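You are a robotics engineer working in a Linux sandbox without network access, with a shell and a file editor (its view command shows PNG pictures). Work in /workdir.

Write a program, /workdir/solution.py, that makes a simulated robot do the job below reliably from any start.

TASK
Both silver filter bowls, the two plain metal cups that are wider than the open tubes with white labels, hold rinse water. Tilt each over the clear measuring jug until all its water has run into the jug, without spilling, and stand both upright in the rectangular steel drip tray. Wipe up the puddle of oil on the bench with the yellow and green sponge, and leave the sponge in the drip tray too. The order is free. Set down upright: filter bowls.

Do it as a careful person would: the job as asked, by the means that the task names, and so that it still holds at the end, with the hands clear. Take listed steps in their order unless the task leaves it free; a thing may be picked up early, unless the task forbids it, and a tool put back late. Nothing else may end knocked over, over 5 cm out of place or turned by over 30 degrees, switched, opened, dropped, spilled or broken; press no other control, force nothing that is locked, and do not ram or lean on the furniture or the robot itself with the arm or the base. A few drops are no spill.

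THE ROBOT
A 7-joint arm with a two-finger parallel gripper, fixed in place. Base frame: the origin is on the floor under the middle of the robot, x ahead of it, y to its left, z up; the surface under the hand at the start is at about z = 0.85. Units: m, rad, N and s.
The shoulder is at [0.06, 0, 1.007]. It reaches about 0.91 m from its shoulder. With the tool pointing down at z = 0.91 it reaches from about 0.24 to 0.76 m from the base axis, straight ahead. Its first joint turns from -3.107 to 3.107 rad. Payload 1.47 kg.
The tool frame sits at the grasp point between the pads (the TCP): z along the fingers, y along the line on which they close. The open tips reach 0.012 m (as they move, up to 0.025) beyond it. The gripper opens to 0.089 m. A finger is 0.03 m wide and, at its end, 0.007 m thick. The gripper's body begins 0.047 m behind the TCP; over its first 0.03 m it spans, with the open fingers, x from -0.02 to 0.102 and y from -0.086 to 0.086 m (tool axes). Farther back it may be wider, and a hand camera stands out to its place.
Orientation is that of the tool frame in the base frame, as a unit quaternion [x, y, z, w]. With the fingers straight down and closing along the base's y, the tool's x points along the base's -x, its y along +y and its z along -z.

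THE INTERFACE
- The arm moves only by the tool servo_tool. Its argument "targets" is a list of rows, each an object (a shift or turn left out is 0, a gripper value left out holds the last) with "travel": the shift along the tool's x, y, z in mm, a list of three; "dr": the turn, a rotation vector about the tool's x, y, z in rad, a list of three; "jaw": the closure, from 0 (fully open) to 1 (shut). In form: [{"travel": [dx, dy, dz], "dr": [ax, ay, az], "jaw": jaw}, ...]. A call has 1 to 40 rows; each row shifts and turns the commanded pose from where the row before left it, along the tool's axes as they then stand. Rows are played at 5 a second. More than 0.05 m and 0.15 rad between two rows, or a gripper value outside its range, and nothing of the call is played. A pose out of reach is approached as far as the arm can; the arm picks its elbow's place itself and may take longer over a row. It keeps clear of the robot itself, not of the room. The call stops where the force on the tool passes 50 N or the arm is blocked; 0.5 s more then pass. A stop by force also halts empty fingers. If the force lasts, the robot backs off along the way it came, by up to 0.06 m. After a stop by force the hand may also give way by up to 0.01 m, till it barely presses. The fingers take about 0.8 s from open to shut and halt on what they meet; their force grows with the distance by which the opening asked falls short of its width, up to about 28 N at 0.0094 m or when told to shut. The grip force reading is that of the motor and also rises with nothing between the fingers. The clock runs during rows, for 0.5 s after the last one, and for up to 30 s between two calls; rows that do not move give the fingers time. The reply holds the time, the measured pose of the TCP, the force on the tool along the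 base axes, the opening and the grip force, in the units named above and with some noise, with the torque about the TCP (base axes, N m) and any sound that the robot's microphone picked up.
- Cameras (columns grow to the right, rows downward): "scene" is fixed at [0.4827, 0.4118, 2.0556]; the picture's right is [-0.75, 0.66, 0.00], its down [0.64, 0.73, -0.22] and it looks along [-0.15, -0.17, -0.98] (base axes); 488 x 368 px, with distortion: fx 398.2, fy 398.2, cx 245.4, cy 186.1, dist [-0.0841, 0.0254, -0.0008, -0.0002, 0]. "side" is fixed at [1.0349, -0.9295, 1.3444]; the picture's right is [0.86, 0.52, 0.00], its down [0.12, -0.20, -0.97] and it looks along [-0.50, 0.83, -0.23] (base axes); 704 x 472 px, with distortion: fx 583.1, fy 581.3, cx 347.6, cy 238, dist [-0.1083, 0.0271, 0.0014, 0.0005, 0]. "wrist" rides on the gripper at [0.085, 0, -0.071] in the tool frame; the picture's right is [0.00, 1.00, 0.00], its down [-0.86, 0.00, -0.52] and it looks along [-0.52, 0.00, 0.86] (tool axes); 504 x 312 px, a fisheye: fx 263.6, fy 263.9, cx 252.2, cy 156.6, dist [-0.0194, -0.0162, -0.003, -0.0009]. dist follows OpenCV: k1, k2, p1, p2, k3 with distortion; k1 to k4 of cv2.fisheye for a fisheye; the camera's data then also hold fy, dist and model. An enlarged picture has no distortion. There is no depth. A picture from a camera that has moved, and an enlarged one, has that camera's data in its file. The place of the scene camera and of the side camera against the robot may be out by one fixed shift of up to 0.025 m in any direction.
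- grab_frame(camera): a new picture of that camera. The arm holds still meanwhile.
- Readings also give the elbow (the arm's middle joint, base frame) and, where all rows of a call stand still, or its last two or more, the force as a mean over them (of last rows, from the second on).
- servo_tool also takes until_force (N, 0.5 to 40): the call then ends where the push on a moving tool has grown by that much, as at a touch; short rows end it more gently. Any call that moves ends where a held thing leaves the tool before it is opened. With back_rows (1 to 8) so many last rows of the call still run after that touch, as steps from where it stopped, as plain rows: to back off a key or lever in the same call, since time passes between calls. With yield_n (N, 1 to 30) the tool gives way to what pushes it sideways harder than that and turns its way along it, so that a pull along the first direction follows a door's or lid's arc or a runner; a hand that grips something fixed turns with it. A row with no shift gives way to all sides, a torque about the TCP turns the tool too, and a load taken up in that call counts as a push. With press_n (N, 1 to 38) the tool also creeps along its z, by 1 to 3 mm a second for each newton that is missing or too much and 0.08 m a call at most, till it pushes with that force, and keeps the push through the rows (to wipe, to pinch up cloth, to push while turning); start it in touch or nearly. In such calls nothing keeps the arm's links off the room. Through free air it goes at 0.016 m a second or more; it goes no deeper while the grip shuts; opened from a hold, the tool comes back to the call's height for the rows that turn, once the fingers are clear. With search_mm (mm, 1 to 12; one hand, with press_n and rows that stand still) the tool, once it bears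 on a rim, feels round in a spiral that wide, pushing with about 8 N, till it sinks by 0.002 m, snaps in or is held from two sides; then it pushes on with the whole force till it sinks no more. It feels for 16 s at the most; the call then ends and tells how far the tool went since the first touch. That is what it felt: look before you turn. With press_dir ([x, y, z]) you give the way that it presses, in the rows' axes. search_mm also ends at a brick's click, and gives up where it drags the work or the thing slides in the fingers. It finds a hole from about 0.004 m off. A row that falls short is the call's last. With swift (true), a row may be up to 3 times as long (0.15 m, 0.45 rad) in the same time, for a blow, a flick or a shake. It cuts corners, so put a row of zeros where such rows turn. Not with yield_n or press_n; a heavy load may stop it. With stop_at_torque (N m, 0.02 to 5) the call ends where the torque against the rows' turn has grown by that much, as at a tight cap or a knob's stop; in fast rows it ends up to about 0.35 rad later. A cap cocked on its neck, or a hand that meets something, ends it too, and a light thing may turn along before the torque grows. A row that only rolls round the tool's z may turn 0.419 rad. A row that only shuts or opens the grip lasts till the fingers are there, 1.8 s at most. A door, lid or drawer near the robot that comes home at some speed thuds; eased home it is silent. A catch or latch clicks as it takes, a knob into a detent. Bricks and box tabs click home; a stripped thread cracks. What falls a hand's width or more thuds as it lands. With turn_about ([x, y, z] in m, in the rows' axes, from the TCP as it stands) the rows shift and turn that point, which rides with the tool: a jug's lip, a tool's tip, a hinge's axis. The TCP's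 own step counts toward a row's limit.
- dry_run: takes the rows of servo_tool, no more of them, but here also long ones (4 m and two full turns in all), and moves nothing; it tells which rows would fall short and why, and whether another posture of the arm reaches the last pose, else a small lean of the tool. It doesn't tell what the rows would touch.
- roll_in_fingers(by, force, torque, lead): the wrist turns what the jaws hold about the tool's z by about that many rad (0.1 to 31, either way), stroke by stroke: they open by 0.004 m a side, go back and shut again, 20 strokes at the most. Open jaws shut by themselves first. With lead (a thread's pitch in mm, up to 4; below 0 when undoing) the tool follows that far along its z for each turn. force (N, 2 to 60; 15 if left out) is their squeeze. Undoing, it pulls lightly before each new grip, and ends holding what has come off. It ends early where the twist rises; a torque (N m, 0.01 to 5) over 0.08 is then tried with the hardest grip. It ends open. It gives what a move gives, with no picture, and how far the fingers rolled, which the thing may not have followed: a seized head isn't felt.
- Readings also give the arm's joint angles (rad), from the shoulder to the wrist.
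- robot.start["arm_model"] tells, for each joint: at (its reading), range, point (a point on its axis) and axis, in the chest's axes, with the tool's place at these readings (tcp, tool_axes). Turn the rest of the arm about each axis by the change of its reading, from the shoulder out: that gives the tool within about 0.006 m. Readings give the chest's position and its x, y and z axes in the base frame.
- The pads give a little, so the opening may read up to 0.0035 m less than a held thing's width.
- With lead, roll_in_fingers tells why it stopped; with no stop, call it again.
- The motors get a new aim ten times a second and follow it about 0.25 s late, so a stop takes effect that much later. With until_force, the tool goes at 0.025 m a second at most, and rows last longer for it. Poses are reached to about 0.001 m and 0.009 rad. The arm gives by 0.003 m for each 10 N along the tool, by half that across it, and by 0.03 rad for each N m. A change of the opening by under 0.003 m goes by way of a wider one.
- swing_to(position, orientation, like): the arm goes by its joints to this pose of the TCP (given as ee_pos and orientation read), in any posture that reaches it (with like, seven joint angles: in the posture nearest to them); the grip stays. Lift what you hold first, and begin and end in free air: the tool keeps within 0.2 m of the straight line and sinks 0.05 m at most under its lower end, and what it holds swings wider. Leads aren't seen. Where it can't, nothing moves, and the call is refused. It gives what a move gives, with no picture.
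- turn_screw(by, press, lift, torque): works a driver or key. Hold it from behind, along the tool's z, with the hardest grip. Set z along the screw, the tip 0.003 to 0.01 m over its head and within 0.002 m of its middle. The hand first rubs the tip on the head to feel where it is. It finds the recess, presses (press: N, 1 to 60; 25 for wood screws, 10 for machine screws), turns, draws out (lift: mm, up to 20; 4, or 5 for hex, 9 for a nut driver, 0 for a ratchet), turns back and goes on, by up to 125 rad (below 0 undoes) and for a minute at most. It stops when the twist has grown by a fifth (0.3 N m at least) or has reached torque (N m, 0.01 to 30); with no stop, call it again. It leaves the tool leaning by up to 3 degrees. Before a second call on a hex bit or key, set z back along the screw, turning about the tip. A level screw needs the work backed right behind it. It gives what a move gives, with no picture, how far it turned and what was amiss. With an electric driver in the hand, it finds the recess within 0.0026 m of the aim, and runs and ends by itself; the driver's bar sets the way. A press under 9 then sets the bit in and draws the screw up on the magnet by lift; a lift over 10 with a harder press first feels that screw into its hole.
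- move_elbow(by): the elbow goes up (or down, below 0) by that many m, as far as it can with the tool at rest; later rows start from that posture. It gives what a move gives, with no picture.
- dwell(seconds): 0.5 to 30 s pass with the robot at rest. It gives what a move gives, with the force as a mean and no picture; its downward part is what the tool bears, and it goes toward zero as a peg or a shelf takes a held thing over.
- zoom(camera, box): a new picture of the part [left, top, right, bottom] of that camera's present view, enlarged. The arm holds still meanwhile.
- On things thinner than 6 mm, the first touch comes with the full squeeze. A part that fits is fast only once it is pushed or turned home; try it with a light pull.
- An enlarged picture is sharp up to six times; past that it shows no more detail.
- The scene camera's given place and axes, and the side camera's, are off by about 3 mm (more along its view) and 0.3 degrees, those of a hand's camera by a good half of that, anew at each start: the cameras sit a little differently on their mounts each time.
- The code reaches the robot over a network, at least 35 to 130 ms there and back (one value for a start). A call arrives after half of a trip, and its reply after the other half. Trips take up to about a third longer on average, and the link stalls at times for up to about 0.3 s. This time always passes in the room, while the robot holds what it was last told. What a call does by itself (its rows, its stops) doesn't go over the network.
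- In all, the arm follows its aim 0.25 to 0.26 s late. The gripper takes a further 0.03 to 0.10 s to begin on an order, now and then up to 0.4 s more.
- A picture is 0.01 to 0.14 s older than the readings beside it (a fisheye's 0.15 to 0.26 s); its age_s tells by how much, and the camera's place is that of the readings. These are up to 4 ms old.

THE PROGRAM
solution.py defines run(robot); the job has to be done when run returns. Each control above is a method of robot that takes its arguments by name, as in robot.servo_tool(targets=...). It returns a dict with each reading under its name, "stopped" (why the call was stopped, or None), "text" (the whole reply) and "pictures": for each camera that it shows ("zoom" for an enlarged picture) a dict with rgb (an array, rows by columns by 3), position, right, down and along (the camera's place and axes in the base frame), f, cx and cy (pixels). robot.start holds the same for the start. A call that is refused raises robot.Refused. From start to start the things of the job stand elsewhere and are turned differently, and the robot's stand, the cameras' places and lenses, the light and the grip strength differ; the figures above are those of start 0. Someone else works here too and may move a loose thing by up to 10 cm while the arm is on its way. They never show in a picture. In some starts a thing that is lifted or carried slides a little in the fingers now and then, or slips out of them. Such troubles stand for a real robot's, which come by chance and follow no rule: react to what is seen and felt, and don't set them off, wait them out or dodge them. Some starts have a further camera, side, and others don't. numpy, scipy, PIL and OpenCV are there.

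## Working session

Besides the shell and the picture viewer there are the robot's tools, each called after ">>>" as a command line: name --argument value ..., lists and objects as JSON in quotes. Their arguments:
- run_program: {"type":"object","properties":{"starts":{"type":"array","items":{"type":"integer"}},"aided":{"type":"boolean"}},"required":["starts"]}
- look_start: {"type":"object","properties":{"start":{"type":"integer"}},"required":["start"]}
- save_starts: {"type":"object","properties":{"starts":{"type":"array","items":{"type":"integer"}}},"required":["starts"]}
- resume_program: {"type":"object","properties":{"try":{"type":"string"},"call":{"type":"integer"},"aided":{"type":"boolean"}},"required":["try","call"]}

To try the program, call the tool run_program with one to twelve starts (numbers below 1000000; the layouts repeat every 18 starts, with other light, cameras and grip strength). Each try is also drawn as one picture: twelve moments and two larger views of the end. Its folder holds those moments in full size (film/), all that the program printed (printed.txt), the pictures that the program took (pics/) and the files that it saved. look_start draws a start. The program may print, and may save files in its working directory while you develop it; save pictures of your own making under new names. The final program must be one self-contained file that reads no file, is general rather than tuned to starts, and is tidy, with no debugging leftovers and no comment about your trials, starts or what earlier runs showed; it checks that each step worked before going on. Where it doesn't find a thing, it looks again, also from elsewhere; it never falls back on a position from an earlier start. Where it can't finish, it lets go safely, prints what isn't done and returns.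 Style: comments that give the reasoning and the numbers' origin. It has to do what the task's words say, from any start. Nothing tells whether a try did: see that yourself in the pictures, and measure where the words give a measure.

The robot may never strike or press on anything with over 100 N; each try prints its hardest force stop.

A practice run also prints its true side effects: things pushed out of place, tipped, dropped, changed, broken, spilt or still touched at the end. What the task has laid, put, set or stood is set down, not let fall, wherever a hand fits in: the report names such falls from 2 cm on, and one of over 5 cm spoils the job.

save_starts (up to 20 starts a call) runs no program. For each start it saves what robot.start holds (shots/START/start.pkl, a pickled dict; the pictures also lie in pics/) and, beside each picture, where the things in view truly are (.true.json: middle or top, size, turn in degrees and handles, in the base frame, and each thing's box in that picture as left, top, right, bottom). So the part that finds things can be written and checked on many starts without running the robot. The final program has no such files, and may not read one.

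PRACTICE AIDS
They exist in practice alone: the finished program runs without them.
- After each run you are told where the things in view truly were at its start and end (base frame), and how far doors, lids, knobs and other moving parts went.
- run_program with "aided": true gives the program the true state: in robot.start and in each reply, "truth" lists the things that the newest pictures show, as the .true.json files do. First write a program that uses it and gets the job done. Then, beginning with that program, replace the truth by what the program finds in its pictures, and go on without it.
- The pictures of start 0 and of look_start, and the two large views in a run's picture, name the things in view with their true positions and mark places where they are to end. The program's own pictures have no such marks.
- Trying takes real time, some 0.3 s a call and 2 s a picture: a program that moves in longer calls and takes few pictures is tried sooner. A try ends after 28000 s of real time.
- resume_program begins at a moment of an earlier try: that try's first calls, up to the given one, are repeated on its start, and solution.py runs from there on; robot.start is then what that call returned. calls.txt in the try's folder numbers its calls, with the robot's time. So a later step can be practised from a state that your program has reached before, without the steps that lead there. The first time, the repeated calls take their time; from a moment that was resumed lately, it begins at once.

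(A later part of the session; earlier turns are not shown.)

```bash
cd /workdir && wc -l src/*.py && cat src/10_head.py src/20_arm.py
```

```text
   95 src/10_head.py
  209 src/20_arm.py
  259 src/30_eyes.py
   77 src/35_colour.py
  129 src/40_hand.py
  168 src/50_holds.py
  471 src/60_job.py
 1408 total
"""Empty both filter bowls into the jug, stand them in the drip tray, wipe up the oil and
leave the sponge in the tray.

The overhead camera tells roughly where things are. Each is then measured with the hand's
camera, once more just before it is used, since it may have been moved meanwhile. Every motion
is chosen among many candidates, which are first played on a model of the arm and the bench.

Units are m, rad, N and s, in the base frame. A pose is (x, y, z, yaw, dip): the fingers point
toward the heading yaw and dip below the level, they close along a level line, and the hand's
camera is on their upper or forward side.
"""
from collections import Counter
from dataclasses import dataclass, replace
from functools import partial
from itertools import islice, product

import cv2
import numpy as np
from scipy import ndimage, optimize
from scipy.spatial.transform import Rotation

rad = np.radians

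# Sizes of the things, measured on enlarged pictures of them.
BENCH = 0.85                            # height of the bench top, from the task
BOWL_R, BOWL_H = 0.037, 0.12            # the collar at the rim; the body is 2 mm slimmer
JUG_R, JUG_H = 0.06, 0.145              # at the mouth
HANDLE_OUT, HANDLE_H = 0.112, 0.135     # how far the jug's handle stands from its axis, its top
TRAY_HALF, TRAY_H = np.array([0.14, 0.10]), 0.05
TRAY_FLOOR = BENCH + 0.004
SPONGE_HALF, SPONGE_H = np.array([0.045, 0.03]), 0.032

# Radius and height of the upright round things. The last three are only kept clear of.
ROUND = {"bowl": (BOWL_R, BOWL_H), "jug": (JUG_R, JUG_H), "tube": (0.03, 0.11),
         "housing": (0.055, 0.29), "dish": (0.076, 0.042)}
PLATE_R, PLATE_H = 0.114, 0.012         # the plate under the housing

# The robot: from the task's figures, and its stand as the cameras show it.
SHOULDER = np.array([0.06, 0.0, 1.007])
MAST, MAST_R, ELBOW_R = np.array([-0.08, 0.17]), 0.03, 0.075
CAMERA_ON_TOOL = np.array([0.085, 0.0, -0.071])
CAMERA_DIP = rad(31)                    # it looks this much steeper than the fingers point
FULL_OPENING = 0.089
WORK_AREA = (0.45, 0.1), 0.58           # middle and half side of a square round the arm's reach
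UP = np.array([0.0, 0.0, 1.0])


class Trouble(Exception):
    """A step did not go as planned; the message tells what was seen or felt."""


@dataclass
class Thing:
    kind: str
    xy: np.ndarray
    yaw: float | None = None            # long side of tray or sponge, handle of the jug
    score: float = 1.0                  # how well the pictures bear it out


def distance(a, b):
    return np.linalg.norm(a.xy - b.xy)


def heading(angle):
    """Level unit vectors (x, y) toward these angles."""
    return np.stack([np.cos(angle), np.sin(angle)], -1)


def polar(xy):
    """Distance and bearing from the arm's first axis."""
    d = np.asarray(xy)[..., :2] - SHOULDER[:2]
    return np.hypot(d[..., 0], d[..., 1]), np.arctan2(d[..., 1], d[..., 0])


def wrap(angle, period=2 * np.pi):
    return (angle + period / 2) % period - period / 2


def to_local(xy, centre, yaw):
    """Coordinates along and across a thing that lies at centre, turned by yaw."""
    d = np.asarray(xy) - centre
    return np.stack([d @ heading(yaw), d @ heading(yaw + np.pi / 2)], -1)


def from_local(uv, centre, yaw):
    uv = np.asarray(uv)
    return centre + uv[..., :1] * heading(yaw) + uv[..., 1:] * heading(yaw + np.pi / 2)


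def box_gap(xy, centre, yaw, half):
    """Distance from a rectangle's outline, below zero inside it."""
    d = np.abs(to_local(xy, centre, yaw)) - half
    return np.linalg.norm(np.maximum(d, 0), axis=-1) + np.minimum(d.max(-1), 0)


# ---------------------------------------------------------------- the arm's model

ARC_LEGS = 6


def tool_axes(pose):
    """Rotation matrices of poses; the columns are the tool's x, y and z."""
    pose = np.asarray(pose)
    c, s = np.cos(pose[..., 3]), np.sin(pose[..., 3])
    cd, sd, cr, sr = (f(pose[..., k, None]) for k in (4, 5) for f in (np.cos, np.sin))
    ahead, right = np.stack([c, s, 0 * c], -1), np.stack([s, -c, 0 * c], -1)
    up, right = cr * UP + sr * right, cr * right - sr * UP
    return np.stack([sd * ahead + cd * up, right, cd * ahead - sd * up], -1)


def pose_with(point_on_tool, place, yaw, dip, roll=0.0):
    """The pose that brings a point that rides on the tool to this place."""
    return np.r_[place - tool_axes([0, 0, 0, yaw, dip, roll]) @ point_on_tool, yaw, dip, roll]


def shifted(pose, up=0.0, back=0.0):
    """The pose raised, and drawn back against its heading."""
    return pose + np.r_[-back * heading(pose[3]), up, 0, 0, 0]


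def arc(a, b, legs=ARC_LEGS):
    """Poses from a to b that go round the robot's base rather than past it."""
    (ra, ta), (rb, tb) = polar(a), polar(b)
    share = np.linspace(0, 1, legs + 1)[1:, None]
    poses = a + share * (b - a)
    radius, bearing = ra + share * (rb - ra), ta + share[:, 0] * (tb - ta)
    poses[:, :2] = SHOULDER[:2] + radius * heading(bearing)
    return list(poses)


def hand_spheres(opening):
    """The gripper as spheres (x, y, z, radius) in the tool frame; the first 12 are the pads."""
    half = opening / 2
    tip = 0.012 + 0.3 * min(FULL_OPENING - opening, 0.04)   # the tips advance as they close
    pads = [(x, side * (half + 0.006), tip - z, 0.007)
            for x in (-0.008, 0.008) for side in (-1, 1) for z in (0.007, 0.022, 0.038)]
    links = [(0, side * y, tip - z, 0.012) for side in (-1, 1)
             for y, z in ((half + 0.009, 0.05), (0.045 + half / 2, 0.063),
                          (0.054 + half / 2, 0.079))]
    body = [(0, y, -0.071, 0.025) for y in (-0.028, 0, 0.028)]
    body += [(0, y, z, 0.036) for y in (-0.016, 0.016) for z in (-0.10, -0.135)]
    body += [(0, 0, -0.172, 0.055), (0, 0, -0.215, 0.045), (0, 0, -0.255, 0.05)]
    cameras = [(0.088, 0, -0.074, 0.021), (0.06, 0, -0.105, 0.012), (-0.044, 0, -0.102, 0.028)]
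    return np.array(pads + links + body + cameras)


def solids(things):
    """Things as upright solids: (level distance from the outline as a function, top)."""
    def post(xy, radius, height):
        return lambda at: np.linalg.norm(at - xy, axis=-1) - radius, BENCH + height

    out = []
    for t in things:
        if t.kind == "tray":
            out.append((lambda at, t=t: np.abs(box_gap(at, t.xy, t.yaw, TRAY_HALF)) - 0.003,
                        BENCH + TRAY_H))
        elif t.kind == "sponge":
            out.append((lambda at, t=t: box_gap(at, t.xy, t.yaw, SPONGE_HALF), BENCH + SPONGE_H))
        else:
            out.append(post(t.xy, *ROUND[t.kind]))
        if t.kind == "housing":
            out.append(post(t.xy, PLATE_R, PLATE_H))
        if t.kind == "jug" and t.yaw is not None:
            half = np.array([(HANDLE_OUT - JUG_R) / 2, 0.012])
            middle = t.xy + (JUG_R + half[0]) * heading(t.yaw)
            out.append((lambda at, t=t, m=middle, h=half: box_gap(at, m, t.yaw, h),
                        BENCH + HANDLE_H))
    return out


def solid_gaps(centres, radii, obstacles):
    """For each set of spheres, its least distance from each solid."""
    gaps = []
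    for outline, top in obstacles:
        side, above = outline(centres[..., :2]), centres[..., 2] - top
        gap = np.hypot(np.maximum(side, 0), np.maximum(above, 0))
        gaps.append((gap + np.minimum(np.maximum(side, above), 0) - radii).min(-1))
    return gaps


class Arm:
    """Kinematics from arm_model. The controller moves the joints as little as it can for each
    step of the tool, so least-norm steps foretell where the elbow and the wrist will be."""

    def __init__(self, start):
        model, chest = start["arm_model"], np.array(start["chest position"])
        self.at, self.limits = np.array(model["at"]), np.array(model["range"])
        # With the third joint much beyond this, a move and its reverse end in different postures.
        self.limits[2] = -1.4, 1.4
        self.points = np.array(model["point"]) + chest
        self.axes = np.array(model["axis"]) / np.linalg.norm(model["axis"], axis=1)[:, None]
        self.cross = np.cross(self.axes[:, None], -np.eye(3))   # matrices of "axis x ..."
        self.tcp = np.array(model["tcp"]) + chest
        self.tool = Rotation.from_quat(start["orientation"]).as_matrix()
        self.stretch = np.linalg.norm(self.points[[3, 4]] - self.points[[1, 3]], axis=1).sum()

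    def forward(self, q):
        """TCP, tool axes, and a point and the axis of each joint, for rows of joint angles."""
        turn, shift = np.tile(np.eye(3), (len(q), 1, 1)), np.zeros((len(q), 3))
        points, axes = [], []
        for j, k in enumerate(self.cross):
            points.append(turn @ self.points[j] + shift)
            axes.append(turn @ self.axes[j])
            angle = (q[:, j] - self.at[j])[:, None, None]
            turn = turn @ (np.eye(3) + np.sin(angle) * k + (1 - np.cos(angle)) * (k @ k))
            shift = points[-1] - turn @ self.points[j]
        return turn @ self.tcp + shift, turn @ self.tool, np.stack(points, 1), np.stack(axes, 1)

    def step(self, q, poses, rounds, square=False):
        """Joint angles moved toward the poses by damped least-norm steps. With square, the
        arm's spare freedom draws the third joint to 0, and so the elbow to its highest."""
        goal = tool_axes(poses)
        for _ in range(rounds):
            tcp, tool, points, axes = self.forward(q)
            turn = Rotation.from_matrix(goal @ tool.transpose(0, 2, 1)).as_rotvec()
            error = np.concatenate([poses[:, :3] - tcp, turn], 1)[..., None]
            jac_t = np.concatenate([np.cross(axes, tcp[:, None] - points), axes], 2)
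            gram = jac_t.transpose(0, 2, 1) @ jac_t + 2e-5 * np.eye(6)
            dq = (jac_t @ np.linalg.solve(gram, error))[..., 0]
            if square:
                spare = np.eye(7)[2] - (jac_t @ np.linalg.solve(gram, jac_t[:, 2, :, None]))[..., 0]
                dq -= spare * q[:, 2:3] / (spare[:, 2:3] + 0.02)
            q = q + dq / np.maximum(1, np.abs(dq).max(1, keepdims=True) / 0.3)
        return q

    def squared(self, q, pose):
        """The square posture for the pose that the arm has with these joint angles."""
        seed = np.r_[polar(self.forward(q[None])[2][0, 4])[1], q[1], 0, q[3:]]
        return self.step(seed[None], pose[None], 20, square=True)[0]

    def astray(self, q):
        """Whether the elbow has drifted too far from its square place. It moves some 0.25 m
        for each rad of the third joint, so less is allowed near the mast."""
        room = np.linalg.norm(self.forward(q[None])[2][0, 3, :2] - MAST) - ELBOW_R - MAST_R
        return abs(q[2]) > np.clip(4 * room, 0.08, 0.3)

    def gaps(self, links, spheres, obstacles):
        """Least distances of the hand and the arm from each obstacle and from the robot."""
        tcp, tool, points, axes = links
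        hand = tcp[:, None] + spheres[:, :3] @ tool.transpose(0, 2, 1)
        wrist, elbow = points[:, 4], points[:, 3]
        near = np.stack([wrist - 0.05 * axes[:, 5], wrist + 0.04 * axes[:, 5],
                         wrist - 0.06 * axes[:, 4] - 0.045 * axes[:, 5],
                         wrist - 0.12 * axes[:, 4]], 1)
        far = np.stack([wrist - d * axes[:, 4] for d in (0.19, 0.26, 0.33)] + [elbow], 1)
        centres = np.concatenate([hand, near, far], 1)
        radii = np.r_[spheres[:, 3], [0.052] * 4, 0.058, 0.062, 0.065, ELBOW_R]
        gaps = solid_gaps(centres, radii, obstacles)
        gaps.append((centres[:, -8:, 2] - radii[-8:]).min(1) - BENCH - 0.06)  # over flat clutter
        # The elbow strays by some centimetres from its foretold place, so the mast seems nearer.
        to_mast = np.linalg.norm(centres[..., :2] - MAST, axis=-1) - radii - MAST_R
        gaps.append(0.4 * to_mast.min(1))
        head = np.r_[MAST, 1.6]
        gaps.append((np.linalg.norm(centres - head, axis=-1) - radii).min(1) - 0.15)
        # Folded back, the hand brings its load up to the forearm, which bows out by 3 cm.
        ahead = spheres[:, 2] > -0.11
        apart = np.linalg.norm(hand[:, ahead, None] - centres[:, None, -5:], axis=-1)
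        gaps.append((apart - spheres[ahead, 3:] - radii[-5:]).min((1, 2)) - 0.03)
        # The hand and the wrist against the base and the upper arm, taken as two capsules.
        centres, radii = centres[:, :-4] - SHOULDER, radii[:-4]
        for link in (np.tile(-0.3 * UP, (len(tcp), 1)), elbow - SHOULDER):
            share = np.einsum("nsk,nk->ns", centres, link) / (link ** 2).sum(1)[:, None]
            nearest = np.clip(share, 0, 1)[..., None] * link[:, None]
            gaps.append((np.linalg.norm(centres - nearest, axis=-1) - radii).min(1) - 0.07)
        return np.stack(gaps, 1)

    def rate(self, q_now, paths, square_legs, spheres, obstacles):
        """Plays paths (lists of poses, all from the present one) and gives each one's cost;
        infinite where it is out of reach, meets a joint's limit or would touch something.
        On so many first legs the posture is kept square."""
        paths = np.array(paths)
        q = np.tile(self.squared(q_now, paths[0, 0]) if square_legs else q_now, (len(paths), 1))
        first = self.gaps(self.forward(q[:1]), spheres, obstacles)[0]
        least = np.minimum(0.003, first - 0.002)    # a path may lead out of a tight place
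        gaps = np.full((len(paths), len(first)), 1.0)
        spare_angle, spare_reach = np.ones(len(paths)), np.ones(len(paths))
        travel, live = np.zeros(len(paths)), np.arange(len(paths))
        for leg in range(paths.shape[1] - 1):
            change = np.abs(paths[live, leg + 1] - paths[live, leg])
            count = int(np.ceil((change / np.repeat([0.03, 0.15], 3)).max()))
            for share in np.linspace(0, 1, count + 1)[1:]:
                poses = (1 - share) * paths[live, leg] + share * paths[live, leg + 1]
                moved = self.step(q[live], poses, 3, square=leg < square_legs)
                links = self.forward(moved)
                jump = np.abs(moved - q[live]).max(1)
                q[live] = moved
                travel[live] += jump
                gaps[live] = np.minimum(gaps[live], self.gaps(links, spheres, obstacles))
                spare = np.minimum(moved - self.limits[:, 0], self.limits[:, 1] - moved).min(1)
                spare_angle[live] = np.minimum(spare_angle[live], spare)
                spare = self.stretch - np.linalg.norm(links[2][:, 4] - SHOULDER, axis=1)
                spare_reach[live] = np.minimum(spare_reach[live], spare)
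                good = np.linalg.norm(links[0] - poses[:, :3], axis=1) < 0.002
                good &= (gaps[live] > least).all(1) & (jump < 0.6)
                live = live[good & (spare_angle[live] > 0.08) & (spare_reach[live] > 0.003)]
                if not len(live):
                    return np.full(len(paths), np.inf)
        # Room beyond 4 cm, 0.4 rad to a limit or 3 cm to full stretch gains nothing more.
        cost = (4 * (np.maximum(0, 1 - gaps / 0.04) ** 2).sum(1) + 0.1 * travel
                + np.maximum(0, 1 - spare_angle / 0.4) ** 2
                + np.maximum(0, 1 - spare_reach / 0.03) ** 2)
        return np.where(np.isin(np.arange(len(paths)), live), cost, np.inf)
```

```bash
cd /workdir && cat src/30_eyes.py
```

```text
# ---------------------------------------------------------------- pictures

class View:
    """A picture with its camera, and a mask of the pixels that show the room."""

    def __init__(self, picture):
        self.picture, self.place = picture, np.array(picture["position"])
        self.axes = np.array([picture[k] for k in ("right", "down", "along")])
        self.rgb = picture["rgb"].astype(np.float32)
        self.free = np.zeros(self.rgb.shape[:2], np.uint8)
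        self.free[2:-2, 2:-2] = 1
        if picture.get("model") == "fisheye":       # its corners are black
            rows, columns = np.indices(self.free.shape)
            self.free[np.hypot(columns - picture["cx"], rows - picture["cy"]) > picture["f"]] = 0

    def pixels(self, points):
        """Where points (base frame) show in the picture; far outside it if they don't."""
        p = self.picture
        x, y, z = np.moveaxis((points - self.place) @ self.axes.T, -1, 0)
        k = p.get("dist")
        if p.get("model") == "fisheye":
            radius = np.hypot(x, y) + 1e-9
            angle = np.arctan2(radius, z)
            scale = angle * np.polyval([*k[::-1], 1], angle ** 2) / radius
            u, v, ahead = x * scale, y * scale, angle < 1.3
        else:
            u, v = x / np.maximum(z, 1e-3), y / np.maximum(z, 1e-3)
            r2 = u * u + v * v
            ahead = (z > 1e-3) & (r2 < 3)
            if k is not None:
                scale = np.polyval([k[4], k[1], k[0], 1], r2)
                u, v = (u * scale + 2 * k[2] * u * v + k[3] * (r2 + 2 * u * u),
                        v * scale + 2 * k[3] * u * v + k[2] * (r2 + 2 * v * v))
        uv = np.stack([p["f"] * u + p["cx"], p.get("fy", p["f"]) * v + p["cy"]], -1)
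        return np.where(ahead[..., None], uv, -1e4).astype(np.float32)

    def hide(self, centres, radii):
        """Masks what these spheres cover."""
        rim = np.stack([np.cos(np.arange(12) * np.pi / 6), np.sin(np.arange(12) * np.pi / 6)], 1)
        for centre, radius in zip(centres, radii):
            across = np.linalg.svd((centre - self.place)[None])[2][1:]
            uv = self.pixels(centre + radius * rim @ across)
            uv = uv[uv[:, 0] > -1e3]
            if len(uv) > 2:
                cv2.fillConvexPoly(self.free, cv2.convexHull(uv.round().astype(np.int32)), 0)

    def bench_colour(self):
        """The logarithm of the bench's colour in this picture: that of its light grey parts."""
        colours = np.log(self.rgb[::3, ::3][self.free[::3, ::3] > 0] + 4)
        grey = colours[(np.ptp(colours, axis=1) < 0.25) & (colours.max(1) < np.log(245))]
        grey = grey if len(grey) > 100 else colours
        return np.median(grey[grey.mean(1) >= np.percentile(grey.mean(1), 60)], axis=0)

    def plane(self, grid, z):
        """The picture as it falls on the level plane z, and where that is seen."""
        uv = self.pixels(np.dstack([grid.xy, np.full(grid.xy.shape[:2], z)]))
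        # Smoothed first where a cell spans several pixels, lest fine lines break up.
        span = grid.cell * self.picture["f"] / max(self.place[2] - z, 0.05)
        rgb = cv2.GaussianBlur(self.rgb, (0, 0), 0.4 * span) if span > 1.5 else self.rgb
        image = cv2.remap(rgb, uv, None, cv2.INTER_LINEAR, borderMode=cv2.BORDER_REPLICATE)
        seen = cv2.remap(self.free, uv, None, cv2.INTER_NEAREST) > 0
        # Slanting rays smear a plane's picture too much: none under 30 degrees is used.
        steep = np.linalg.norm(grid.xy - self.place[:2], axis=-1) < 1.73 * (self.place[2] - z)
        return image, seen & steep


class Grid:
    """Square cells over a part of the bench; rows run along y and columns along x."""

    def __init__(self, centre, half, cell):
        steps = np.arange(-round(half / cell), round(half / cell) + 1) * cell
        self.cell = cell
        self.xy = np.dstack(np.meshgrid(centre[0] + steps, centre[1] + steps))

    def near(self, xy, distance):
        return np.linalg.norm(self.xy - xy, axis=-1) < distance

    def inside(self, corners):
        """The cells within a convex outline."""
        cells = np.rint((corners - self.xy[0, 0]) / self.cell).astype(np.int32)
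        return cv2.fillConvexPoly(np.zeros(self.xy.shape[:2], np.uint8), cells, 1) > 0


# ---------------------------------------------------------------- finding things by outline

def circle(radius, height):
    """An outline: its height, its points, and the angles of their normals."""
    angles = np.linspace(0, 2 * np.pi, 48, endpoint=False)
    return height, radius * heading(angles), angles


def rectangle(half, height):
    """The straight parts of a rectangle with rounded corners."""
    points, normals = [], []
    for k in range(4):
        out, along = (half if k % 2 == 0 else half[::-1])
        for s in np.arange(0.006, along - 0.02, 0.012):
            points += [from_local([out, side * s], 0, k * np.pi / 2) for side in (-1, 1)]
            normals += [k * np.pi / 2] * 2
    return height, np.array(points), np.array(normals)


def handle():
    """About the jug's axis: the grain of the handle's top bar, its outer bend, its lower end,
    and the spout's two sides across from it."""
    bar = np.array(list(product((0.066, 0.07, 0.074), np.linspace(-0.008, 0.008, 5))))
    across = np.array([-0.004, 0, 0.004])
    sides = np.linspace(-0.024, 0.024, 12)
    return [(0.13, bar, np.full(len(bar), np.pi / 2)),
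            (0.122, np.c_[[0.101] * 3, across], np.zeros(3)),
            (0.04, np.c_[[0.088] * 3, across], np.zeros(3)),
            (0.142, np.c_[0.62 * np.abs(sides) - 0.069, sides], -rad(32) * np.sign(sides))]


# Where the things show edges: read off the hand's pictures, laid on planes and averaged.
OUTLINES = {"bowl": [circle(0.036, 0.12), circle(0.031, 0.12), circle(0.034, 0.003)],
            "jug": [circle(0.058, 0.142), circle(0.042, 0.003), circle(0.049, 0.003)],
            "tray": [rectangle((0.1385, 0.098), 0.046), rectangle((0.1335, 0.094), 0.003)],
            "housing": [circle(0.047, 0.29), circle(0.054, 0.29)],
            "dish": [circle(0.072, 0.033), circle(0.064, 0.003)],
            "tube": [circle(0.026, 0.11)]}


def edges(image, seen):
    """Edges as vectors of twice their angle, so that light to dark counts as dark to light.
    Each is measured against its surroundings: the clear jug's faint ones then count as much as
    those of steel, while grain points every way and cancels."""
    grey = np.log(image.mean(-1) + 10)
    grey = cv2.GaussianBlur(grey, (0, 0), 0.7) - cv2.GaussianBlur(grey, (0, 0), 2)  # no shadows
    slope = cv2.Sobel(grey, cv2.CV_32F, 1, 0) + 1j * cv2.Sobel(grey, cv2.CV_32F, 0, 1)
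    grain = max(2 * np.percentile(np.abs(slope[seen]), 30), 0.02)
    return seen * slope ** 2 / (cv2.GaussianBlur(np.abs(slope) ** 2, (0, 0), 1.5) + grain ** 2)


class Matcher:
    """Lays views on level planes. An outline is sharp only on the plane of its own height,
    where all the views agree on it."""

    def __init__(self, views, grid):
        self.views, self.grid, self.planes = views, grid, {}

    def plane(self, height):
        """The sum of the views' edges on that plane, and how many views see each cell."""
        if height not in self.planes:
            field = np.zeros(self.grid.xy.shape[:2], np.complex64)
            count = np.zeros(field.shape, np.float32)
            for view in self.views:
                image, seen = view.plane(self.grid, BENCH + height)
                if seen.sum() > 100:
                    field += edges(image, seen)
                    count += seen
            self.planes[height] = field, count
        return self.planes[height]

    def votes(self, outlines, yaw):
        """How well the edges follow the outlines, for a thing at each cell: about 0.7 for a
        true match and 0 by chance."""
        total = weight = 0
        along = partial(cv2.filter2D, ddepth=-1, borderType=cv2.BORDER_CONSTANT)
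        for height, points, normals in outlines:
            field, count = self.plane(height)
            offsets = np.rint(from_local(points, 0, yaw) / self.grid.cell).astype(int)
            half = np.abs(offsets).max()
            kernel = np.zeros((2 * half + 1,) * 2, np.complex64)
            kernel[half + offsets[:, 1], half + offsets[:, 0]] = np.exp(2j * (normals + yaw))
            kernel /= len(points) * len(outlines)
            total += along(field.real, kernel=kernel.real) + along(field.imag, kernel=kernel.imag)
            weight += along(count, kernel=np.abs(kernel))
        # A short arc that agrees by chance must not count as much as a whole outline.
        return total / (weight + 0.06 * len(self.views))

    def matches(self, kind, allowed, yaws=(0.0,), outlines=None):
        """The matches among the allowed cells, the best first, each 5 cm from those before."""
        votes = np.array([self.votes(outlines or OUTLINES[kind], yaw) for yaw in yaws])
        while True:
            scores = np.where(allowed, votes.max(0), -1)
            row, column = np.unravel_index(scores.argmax(), scores.shape)
            yaw = yaws[votes[:, row, column].argmax()] if len(yaws) > 1 else None
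            yield Thing(kind, self.grid.xy[row, column], yaw, scores[row, column])
            allowed = allowed & ~self.grid.near(self.grid.xy[row, column], 0.05)


def locate(views, thing, within):
    """The best match for the thing within that distance of its supposed place."""
    size = np.linalg.norm(TRAY_HALF) if thing.kind == "tray" else ROUND[thing.kind][0]
    grid = Grid(thing.xy, size + within + 0.01, 0.002)
    yaws = thing.yaw + rad(np.arange(-4, 5)) if thing.kind == "tray" else (0.0,)
    found = next(Matcher(views, grid).matches(thing.kind, grid.near(thing.xy, within), yaws))
    return found if thing.kind == "tray" else replace(found, yaw=thing.yaw)


def find_handle(views, jug):
    """The heading of the jug's handle."""
    grid = Grid(jug.xy, 0.12, 0.002)
    yaws = rad(np.arange(0, 360, 3))
    return next(Matcher(views, grid).matches("jug", grid.near(jug.xy, 0.003), yaws, handle())).yaw


def find_outlined(views, bench, bowls):
    """The tray and the round things that stand within the bench's outline, with so many bowls.
    The most distinct kinds are sought first, and each thing claims its place; so a bowl isn't
    taken for a tube, nor a tube's rim for a bowl's step."""
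    coarse, fine = (Matcher(views, Grid(*WORK_AREA, cell)) for cell in (0.004, 0.002))
    # On the coarse grid any long straight edges pass for the tray; the fine one tells them apart.
    trays = coarse.matches("tray", coarse.grid.inside(bench), rad(np.arange(0, 180, 4)))
    tray = max((locate(views, next(trays), 0.012) for _ in range(6)), key=lambda t: t.score)
    things = [tray] if tray.score > 0.55 else []
    # The tray may cover the bench up to its edge. Beyond the arm's reach nothing matters.
    free = fine.grid.inside(bench) | (box_gap(fine.grid.xy, tray.xy, tray.yaw, TRAY_HALF) < 0)
    free &= polar(fine.grid.xy)[0] < 0.92
    # How many there are, and a score between those of true and of chance matches.
    for kind, count, least in (("housing", 1, 0.5), ("dish", 1, 0.45), ("bowl", bowls, 0.45),
                               ("jug", 1, 0.42), ("tube", 3, 0.45)):
        for thing in islice(fine.matches(kind, free), count):
            if thing.score > least:
                things.append(thing)
                free = free & ~fine.grid.near(thing.xy, ROUND[kind][0] + 0.025)
    return things


# ---------------------------------------------------------------- a bowl from close by

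# Radius and depth of the rings seen from above: the rim's edges, the collar's step, the bottom.
BOWL_RINGS = np.array([(0.036, 0), (0.034, 0), (0.0344, 0.0107), (0.0321, 0.0122), (0.0322, 0.115)])


def fit_bowl(view, rim, up, side, spans):
    """Seeks a bowl near the one with this rim's middle and axis (up), from coarse to fine.
    spans: the ranges of its shift ahead, to the side and up, and of its lean ahead.
    Returns the rim's middle, the lean and a score."""
    frame = np.array([np.cross(up, side), side, up])
    around = heading(np.linspace(0, 2 * np.pi, 40, endpoint=False))
    ahead, aside = np.moveaxis(BOWL_RINGS[:, :1, None] * around, -1, 0)
    depth = BOWL_RINGS[:, 1:]
    steps = np.array([0.003, 0.003, 0.003, rad(5)]) * (np.ptp(spans, axis=1) > 0)
    axes = [np.arange(low, high + 1e-6, step or 1) for (low, high), step in zip(spans, steps)]
    for shrink in (4, 2, 1):
        small = cv2.resize(view.rgb, None, fx=1 / shrink, fy=1 / shrink, interpolation=cv2.INTER_AREA)
        field = edges(small, np.ones(small.shape[:2], bool))
        tries = np.array(list(product(*axes)))
        x, y, z, lean = tries.T[..., None, None]
        local = np.stack([x + ahead * np.cos(lean) - depth * np.sin(lean), y + aside,
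                          z - ahead * np.sin(lean) - depth * np.cos(lean)], -1)
        uv = (view.pixels(rim + local @ frame) + 0.5) / shrink - 0.5
        along = (np.roll(uv, 1, 2) - np.roll(uv, -1, 2)) @ [1, 1j]
        found = ndimage.map_coordinates(field, [uv[..., 1], uv[..., 0]], order=1)
        scores = -(found * np.exp(-2j * np.angle(along))).real.mean((1, 2))
        best, steps = tries[scores.argmax()], steps / 2.2
        axes = [np.unique(value + step * np.arange(-3, 4)) for value, step in zip(best, steps)]
    return rim + best[:3] @ frame, best[3], scores.max()


def standing_bowl(view, bowl):
    """The bowl as it stands on the bench, just before the fingers."""
    spans = [(-0.012, 0.012), (-0.012, 0.012), (-0.006, 0.006), (0, 0)]
    rim, _, score = fit_bowl(view, np.r_[bowl.xy, BENCH + BOWL_H], UP, np.array([1, 0, 0]), spans)
    return Thing("bowl", rim[:2], score=score)
```

```bash
cd /workdir && cat src/35_colour.py src/40_hand.py src/50_holds.py
```

```text
# ---------------------------------------------------------------- finding things by colour

def tints(views, grid, z):
    """How much yellower, redder and lighter than the bench each cell of the plane z is, as
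    logarithms of ratios. The median over the views drops glints and things in the way."""
    layers = []
    for view in views:
        image, seen = view.plane(grid, z)
        layers.append(np.where(seen[..., None], np.log(image + 4) - view.bench_colour(), np.inf))
    layers = np.sort(layers, axis=0)
    count = np.isfinite(layers[..., 0]).sum(0)
    middle = np.take_along_axis(layers, (np.maximum(count - 1, 0) // 2)[None, ..., None], 0)[0]
    red, green, blue = np.moveaxis(np.where(count[..., None] > 0, middle, 0), -1, 0)
    return (red + green) / 2 - blue, red - green, (red + green) / 2, count > 0


def blobs(mask):
    """The connected parts of a mask, the largest first."""
    labels, count = ndimage.label(mask)
    return sorted((labels == k for k in range(1, count + 1)), key=np.sum, reverse=True)


def is_bare(yellower, redder, lighter, seen):
    """Cells of the bench's own grey; a shadow may take a third of its light."""
    return seen & (np.abs(yellower) < 0.1) & (np.abs(redder) < 0.05) & (lighter > -0.45)


def find_bench(views):
    """The corners of the bench's outline: the convex hull of the largest bare stretch."""
    grid = Grid(*WORK_AREA, 0.004)
    bare = blobs(ndimage.binary_opening(is_bare(*tints(views, grid, BENCH)), iterations=3))
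    if not bare:
        raise Trouble("the bench isn't seen")
    return cv2.convexHull(grid.xy[bare[0]].astype(np.float32))[:, 0]


def is_green(yellower, redder):
    """The sponge's top has about 1.7 times as much green as red; the cloth is bluer."""
    return (redder < -0.22) & (yellower > -0.1)


def find_sponge(views, grid):
    """Green patches with the size of the sponge's top, the best fitting first."""
    green = is_green(*tints(views, grid, BENCH + SPONGE_H - 0.002)[:2])
    matches = []
    for blob in blobs(ndimage.binary_opening(green, iterations=2)):
        centre, sides, angle = cv2.minAreaRect(grid.xy[blob].astype(np.float32))
        yaw = rad(angle) + (np.pi / 2 if sides[1] > sides[0] else 0)
        score = 1 - np.abs(np.sort(sides)[::-1] / (2 * SPONGE_HALF) - 1).max()
        if score > 0.6:
            matches.append(Thing("sponge", np.array(centre), wrap(yaw, np.pi), score))
    return sorted(matches, key=lambda t: -t.score)


def find_oil(views, grid):
    """Patches of oil as arrays of places, the largest first. Oil is about 0.35 yellower than
    the bench and no redder; the floor and the sponge's side are redder, and neither lies amid
    bare bench."""
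    yellower, redder, lighter, seen = tints(views, grid, BENCH)
    yellower, redder = (cv2.blur(t.astype(np.float32), (3, 3)) for t in (yellower, redder))
    oily = (yellower > 0.1) & (yellower < 0.7) & (np.abs(redder) < 0.06) & (lighter > -0.45)
    bare, patches = is_bare(yellower, redder, lighter, seen), []
    for blob in blobs(ndimage.binary_opening(oily)):
        around = ndimage.binary_dilation(blob, iterations=round(0.012 / grid.cell))
        around &= ~ndimage.binary_dilation(blob, iterations=round(0.004 / grid.cell)) & seen
        if blob.sum() * grid.cell ** 2 > 3e-5 and around.any() and bare[around].mean() > 0.7:
            patches.append(grid.xy[blob])
    return patches


def find_puddle(views):
    """The puddle's middle, or None. Yellowish reflections cover less than 12 square cm."""
    grid = Grid(*WORK_AREA, 0.003)
    patches = [p for p in find_oil(views, grid) if len(p) * grid.cell ** 2 > 12e-4]
    return patches[0].mean(0) if patches else None


# ---------------------------------------------------------------- the real hand

class Hand:
    """Turns poses into rows for servo_tool, and keeps the latest readings."""

    def __init__(self, robot):
        self.robot, self.arm = robot, Arm(robot.start)
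        self.reading = robot.start
        self.pose = np.r_[0, 0, 0, polar(self.reading["ee_pos"])[1], 0, 0]
        self.adopt_measured()

    @property
    def opening(self):
        return self.reading["opening"]

    @property
    def joints(self):
        return np.array(self.reading["joint angles"])

    def measured(self):
        return (np.array(self.reading["ee_pos"]),
                Rotation.from_quat(self.reading["orientation"]).as_matrix())

    def adopt_measured(self):
        """Takes the measured pose for the commanded one, as after a stop."""
        place, self.axes = self.measured()
        x, y, z = self.axes.T
        yaw, dip = self.pose[3:5]
        if abs(y[2]) < 0.5:     # rolled farther, the two can't be told apart
            # Counted from the bearing, the yaw stays within half a turn, as the last joint does.
            yaw += wrap(np.arctan2(y[0], -y[1]) - yaw)
            dip = np.arctan2(-z[2], x[2])
        self.pose = np.r_[place, yaw, dip, np.arctan2(-y[2], y[:2] @ heading(yaw - np.pi / 2))]

    def move(self, poses, step=0.03, turn=0.13, jaw=None, **options):
        """Goes through the poses with at most step (m) and turn (rad) a row. Returns why it
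        stopped early, or None."""
        rows = []
        for goal in poses:
            change = goal - self.pose
            count = max(np.linalg.norm(change[:3]) / step, np.linalg.norm(change[3:]) / turn, 1)
            for pose in np.linspace(self.pose, goal, int(np.ceil(count - 1e-6)) + 1)[1:]:
                axes = tool_axes(pose)
                rows.append({"travel": (1000 * self.axes.T @ (pose - self.pose)[:3]).tolist(),
                             "dr": Rotation.from_matrix(self.axes.T @ axes).as_rotvec().tolist()})
                self.pose, self.axes = pose, axes
        if jaw is not None:
            rows[0]["jaw"] = jaw
        stopped = None
        while rows and not stopped:
            self.reading = self.robot.servo_tool(targets=rows[:40], **options)
            stopped, rows = self.reading["stopped"], rows[40:]
        # Rows build on the commanded pose, which the arm reaches to about a millimetre.
        place, axes = self.measured()
        miss = np.linalg.norm(place - self.pose[:3])
        twist = Rotation.from_matrix(axes.T @ self.axes).magnitude()
        if stopped or "press_n" in options or miss > 0.003 or twist > 0.02:
            self.adopt_measured()
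        if not stopped and "press_n" not in options and (miss > 0.015 or twist > 0.1):
            stopped = f"the arm fell short by {miss:.3f} m and {twist:.2f} rad"
        return stopped

    def go(self, poses, **options):
        """A move that is expected to run to its end."""
        stopped = self.move(poses, **options)
        if stopped:
            raise Trouble(f"a move was stopped: {stopped}")

    def set_opening(self, width):
        self.reading = self.robot.servo_tool(targets=[{"jaw": 1 - width / FULL_OPENING}])
        return self.opening

    def load(self, seconds):
        """The weight on the tool, as a mean over that time at rest."""
        self.reading = self.robot.dwell(seconds=seconds)
        return -self.reading["mean force"][2]

    def settle(self):
        """Waits till the hand is at rest: its camera's pictures are 0.25 s old."""
        for _ in range(8):
            before = self.measured()[0]
            self.load(0.5)
            if np.linalg.norm(self.measured()[0] - before) < 0.0012:
                return

    def swing(self, pose, like):
        """Goes to the pose by the joints, in that posture; stays if that is refused."""
        quaternion = Rotation.from_matrix(tool_axes(pose)).as_quat()
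        try:
            self.reading = self.robot.swing_to(position=pose[:3].tolist(), like=like.tolist(),
                                               orientation=quaternion.tolist())
        except self.robot.Refused:
            return
        self.pose = pose
        self.adopt_measured()

    def swing_square(self, pose):
        """Swings to a pose in free air, into a square posture whatever the present one is."""
        _, bearing = polar(pose)
        seed = np.array([[bearing, -0.3, 0, 1.7, 0, 1.3, bearing - pose[3]]])
        self.swing(pose, self.arm.step(seed, pose[None], 20, square=True)[0])

    def square_up(self):
        """Least-norm moves let the elbow drift aside, which uses up the joints' range. This
        brings it back, the tool staying in place: in swings of 0.3 rad it strays by a degree."""
        if not self.arm.astray(self.joints):
            return
        pose, square = self.pose, self.arm.squared(self.joints, self.pose)
        count = int(np.ceil(np.abs(square - self.joints).max() / 0.3))
        between = np.linspace(self.joints, square, count + 1)[1:]
        for like in self.arm.step(between, np.tile(pose, (count, 1)), 8):
            self.swing(pose, like)

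    def travel(self, pose, step, turn):
        """Goes round the base to this pose, a row a leg, and keeps the posture square."""
        length = np.linalg.norm(np.diff([self.pose] + arc(self.pose, pose), axis=0)[:, :3], axis=1)
        legs = max(ARC_LEGS * length.max() / step, np.linalg.norm((pose - self.pose)[3:]) / turn)
        poses = arc(self.pose, pose, int(1.05 * legs) + 1)
        while poses:
            self.square_up()
            # As far in one call as the elbow will stay near its place.
            q, count = self.joints, 0
            while count < len(poses) and not (count and self.arm.astray(q)):
                q, count = self.arm.step(q[None], poses[count][None], 3)[0], count + 1
            self.go(poses[:count], step=step, turn=turn)
            poses = poses[count:]
        self.square_up()


# ---------------------------------------------------------------- how things are held

CRUISE = 1.125      # TCP height at which a held bowl's foot passes 4 cm over the jug
WRIST = 0.247       # how far the wrist's axes lie behind the TCP, from arm_model

# The bowl is tilted sideways, so that it lies on a finger: tilted forward, it would be held by
# the pads' friction alone, and swivel. For each tilt (degrees): how far the lip is beyond the
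# jug's axis and how high over its rim. Up to 44 degrees, where the camera sees the jug beside
# the bowl, all is higher than the rim; then the bowl and the lower knuckle stay 12 mm off it.
POUR = np.array([[0, -0.05, 0.16], [30, -0.03, 0.138], [44, 0.0, 0.11], [47, 0.0, 0.079],
                 [60, 0.0, 0.064], [75, -0.008, 0.062], [90, -0.012, 0.062], [110, -0.012, 0.062]])
BOWL_WEIGHT = 2.35      # of an empty one, as the force sensor gives it

# How far from the tray's outside things are set down: their half size, and 17 mm for the wall
# and for errors.
BOWL_MARGIN, SPONGE_MARGIN = BOWL_R + 0.017, SPONGE_HALF[0] + 0.017

SPONGE_GRIP = 0.046     # squeezed to this from 0.06, the foam is held with about 5 N
SPONGE_TIP = 0.0235     # how far the tips reach beyond the TCP while they hold it


@dataclass
class BowlHold:
    """How a bowl sits in the hand: the tool's dip at which it is upright, and its rim's middle
    in the tool frame."""
    dip: float
    rim: np.ndarray
    empty: bool = False
    kind = "bowl"
    free = FULL_OPENING     # the opening at which it is let go
    slack = 0.012           # how much earlier or later than foreseen it may come to rest

    @classmethod
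    def planned(cls, dip):
        """From the side, the bowl's axis 10 mm ahead of the TCP and its rim 36 mm higher. So
        the pads lie below the collar, the rim stays 6 mm off the palm, the hand passes over
        the tray's wall, and the camera looks into the bowl."""
        return cls(dip, 0.036 * np.array([np.cos(dip), 0, -np.sin(dip)]) + [0, 0, 0.01])

    @property
    def up(self):
        return np.array([np.cos(self.dip), 0, -np.sin(self.dip)])

    @property
    def spoilt(self):
        """With its rim down at the pads, the water would run over a finger."""
        return not self.empty and self.rim @ self.up < 0.012

    def spheres(self):
        depths = np.array([[0.025], [0.06], [0.09]])
        return np.c_[self.rim - depths * self.up, [BOWL_R] * 3]

    def resting(self, xy, floor, yaw):
        """The pose in which the bowl stands upright there."""
        return pose_with(self.rim, np.r_[xy, floor + BOWL_H], yaw, self.dip)

    def pouring(self, jug, yaw, side, degrees):
        """The pose at this tilt toward the hand's right (side 1) or left (-1)."""
        beyond, above = (np.interp(degrees, POUR[:, 0], POUR[:, k]) for k in (1, 2))
        place = np.r_[jug.xy + beyond * heading(yaw - side * np.pi / 2), BENCH + JUG_H + above]
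        lip = self.rim + [0, side * BOWL_R, 0]
        return pose_with(lip, place, yaw, self.dip, side * rad(degrees))

    def follow(self, hand, view):
        """Measures how the bowl sits now, since it may slide or swivel. False if it is gone."""
        if hand.opening < 0.01:
            return False
        place, axes = hand.measured()
        spans = [(-0.012, 0.012), (-0.003, 0.003), (-0.048, 0.015), rad([-25, 25])]
        rim, lean, score = fit_bowl(view, place + axes @ self.rim, axes @ self.up, axes[:, 1], spans)
        if score > 0.65:
            self.rim = (rim - place) @ axes * [1, 0, 1]
            self.dip -= lean if abs(lean) > rad(4) else 0       # less is within the fit's error
        return True


@dataclass
class SpongeHold:
    """The sponge held across its width, green side up; dip is the tool's when it lies flat."""
    dip: float
    kind = "sponge"
    free = 0.074            # this opening leaves it 7 mm on each side
    slack = 0.02            # it can't hang lower than the fingers reach down its sides
    spoilt = False

    def resting(self, xy, floor, yaw):
        """The pose in which it lies there, the pads' lowest corner 10 mm over the floor."""
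        lean = abs(np.cos(self.dip))
        place = np.r_[xy, floor + 0.01 + 0.015 * lean]
        return pose_with([0, 0, SPONGE_TIP - 0.004 * lean], place, yaw, self.dip)

    def layer(self, height):
        """Six points spread over the sponge at this height, in the tool frame."""
        pose = self.resting([0, 0], 0, 0)
        points = np.array(list(product((-0.032, 0, 0.032), (-0.016, 0.016), [height])))
        return (points - pose[:3]) @ tool_axes(pose)

    def spheres(self):
        return np.c_[self.layer(SPONGE_H / 2), [0.017] * 6]

    def follow(self, hand, view):
        """False if the sponge is gone: neither its green is seen nor its push felt."""
        place, axes = hand.measured()
        uv = view.pixels(place + self.layer(SPONGE_H) @ axes.T)[None]
        colours = cv2.remap(view.rgb, uv, None, cv2.INTER_LINEAR, borderMode=cv2.BORDER_REPLICATE)
        red, green, blue = (np.log(colours[0] + 4) - view.bench_colour()).T
        seen = is_green((red + green) / 2 - blue, red - green).mean() > 0.6
        return seen or hand.reading["grip_force"] > 3


def gate(pose):
    """The pose at cruising height from which this one is approached. With any dip, the arm
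    reaches that height where the wrist is within 0.5 m of the first axis."""
    radius, bearing = polar(pose)
    wrist_radius, _ = polar(pose[:3] - WRIST * tool_axes(pose)[:, 2])
    radius -= max(radius - 0.56, wrist_radius - 0.5, 0)
    return np.r_[SHOULDER[:2] + radius * heading(bearing), CRUISE, pose[3:]]


def headings_at(xy, most=165):
    """Yaws to either side of the place's bearing, from which the last joint's range counts."""
    return polar(xy)[1] + rad(np.arange(-most, most + 1, 15))


def in_tray(thing, tray):
    return box_gap(thing.xy, tray.xy, tray.yaw, TRAY_HALF) < -0.015


def tray_spots(tray, margin):
    """Places in the tray that are at least margin from its outside."""
    local = [(u, v) for u in np.linspace(-1, 1, 7) for v in np.linspace(-1, 1, 4)]
    return from_local((TRAY_HALF - margin) * local, tray.xy, tray.yaw)


def bowl_spots(tray, things, another):
    """Places for a bowl in the tray, and for each the least spacing there once all is in it,
    with another bowl to come or not. Beyond 0.16 m the hand gains nothing more. What comes
    later gets the places nearer to the robot, so as not to be reached over."""
    spots = tray_spots(tray, BOWL_MARGIN)
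    radius, apart = polar(spots)[0], np.linalg.norm(spots[:, None] - spots, axis=-1)
    room = np.where(radius < 0.8, 0.16, 0.12)       # farther out, few postures reach
    for t in things:
        if t.kind == "jug" or t.kind == "bowl" and in_tray(t, tray):
            room = np.minimum(room, np.linalg.norm(spots - t.xy, axis=1))
        elif t.kind == "sponge" and in_tray(t, tray):
            room *= box_gap(spots, t.xy, t.yaw, SPONGE_HALF) > BOWL_R + 0.01
        elif t.kind == "sponge":
            room = np.minimum(room, apart[radius.argmin()] - 0.02)
    if another:
        nearer = radius[None] < radius[:, None] + 0.02
        room = np.minimum(room, (np.minimum(apart, room) * nearer).max(1))
    return spots, room


def strokes(oil, yaw, sideways, overrun):
    """Where the sponge's middle goes to cover the oil, back and forth in lanes."""
    way = yaw + sideways * np.pi / 2
    local = to_local(oil, 0, way)
    low, high = local.min(0), local.max(0)
    middle, half = (low + high) / 2, (high - low) / 2
    length = max(half[0] + overrun, 0.03)
    # Counting on the sponge's sole but for 15 mm at either edge.
    spread = max(half[1] - (SPONGE_HALF[0 if sideways else 1] - 0.015), 0.004)
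    lanes = spread * np.array([0, -1, 1, 0])
    corners = [(length * end * (-1) ** k, lane) for k, lane in enumerate(lanes) for end in (-1, 1)]
    return from_local(middle + corners, 0, way)
```

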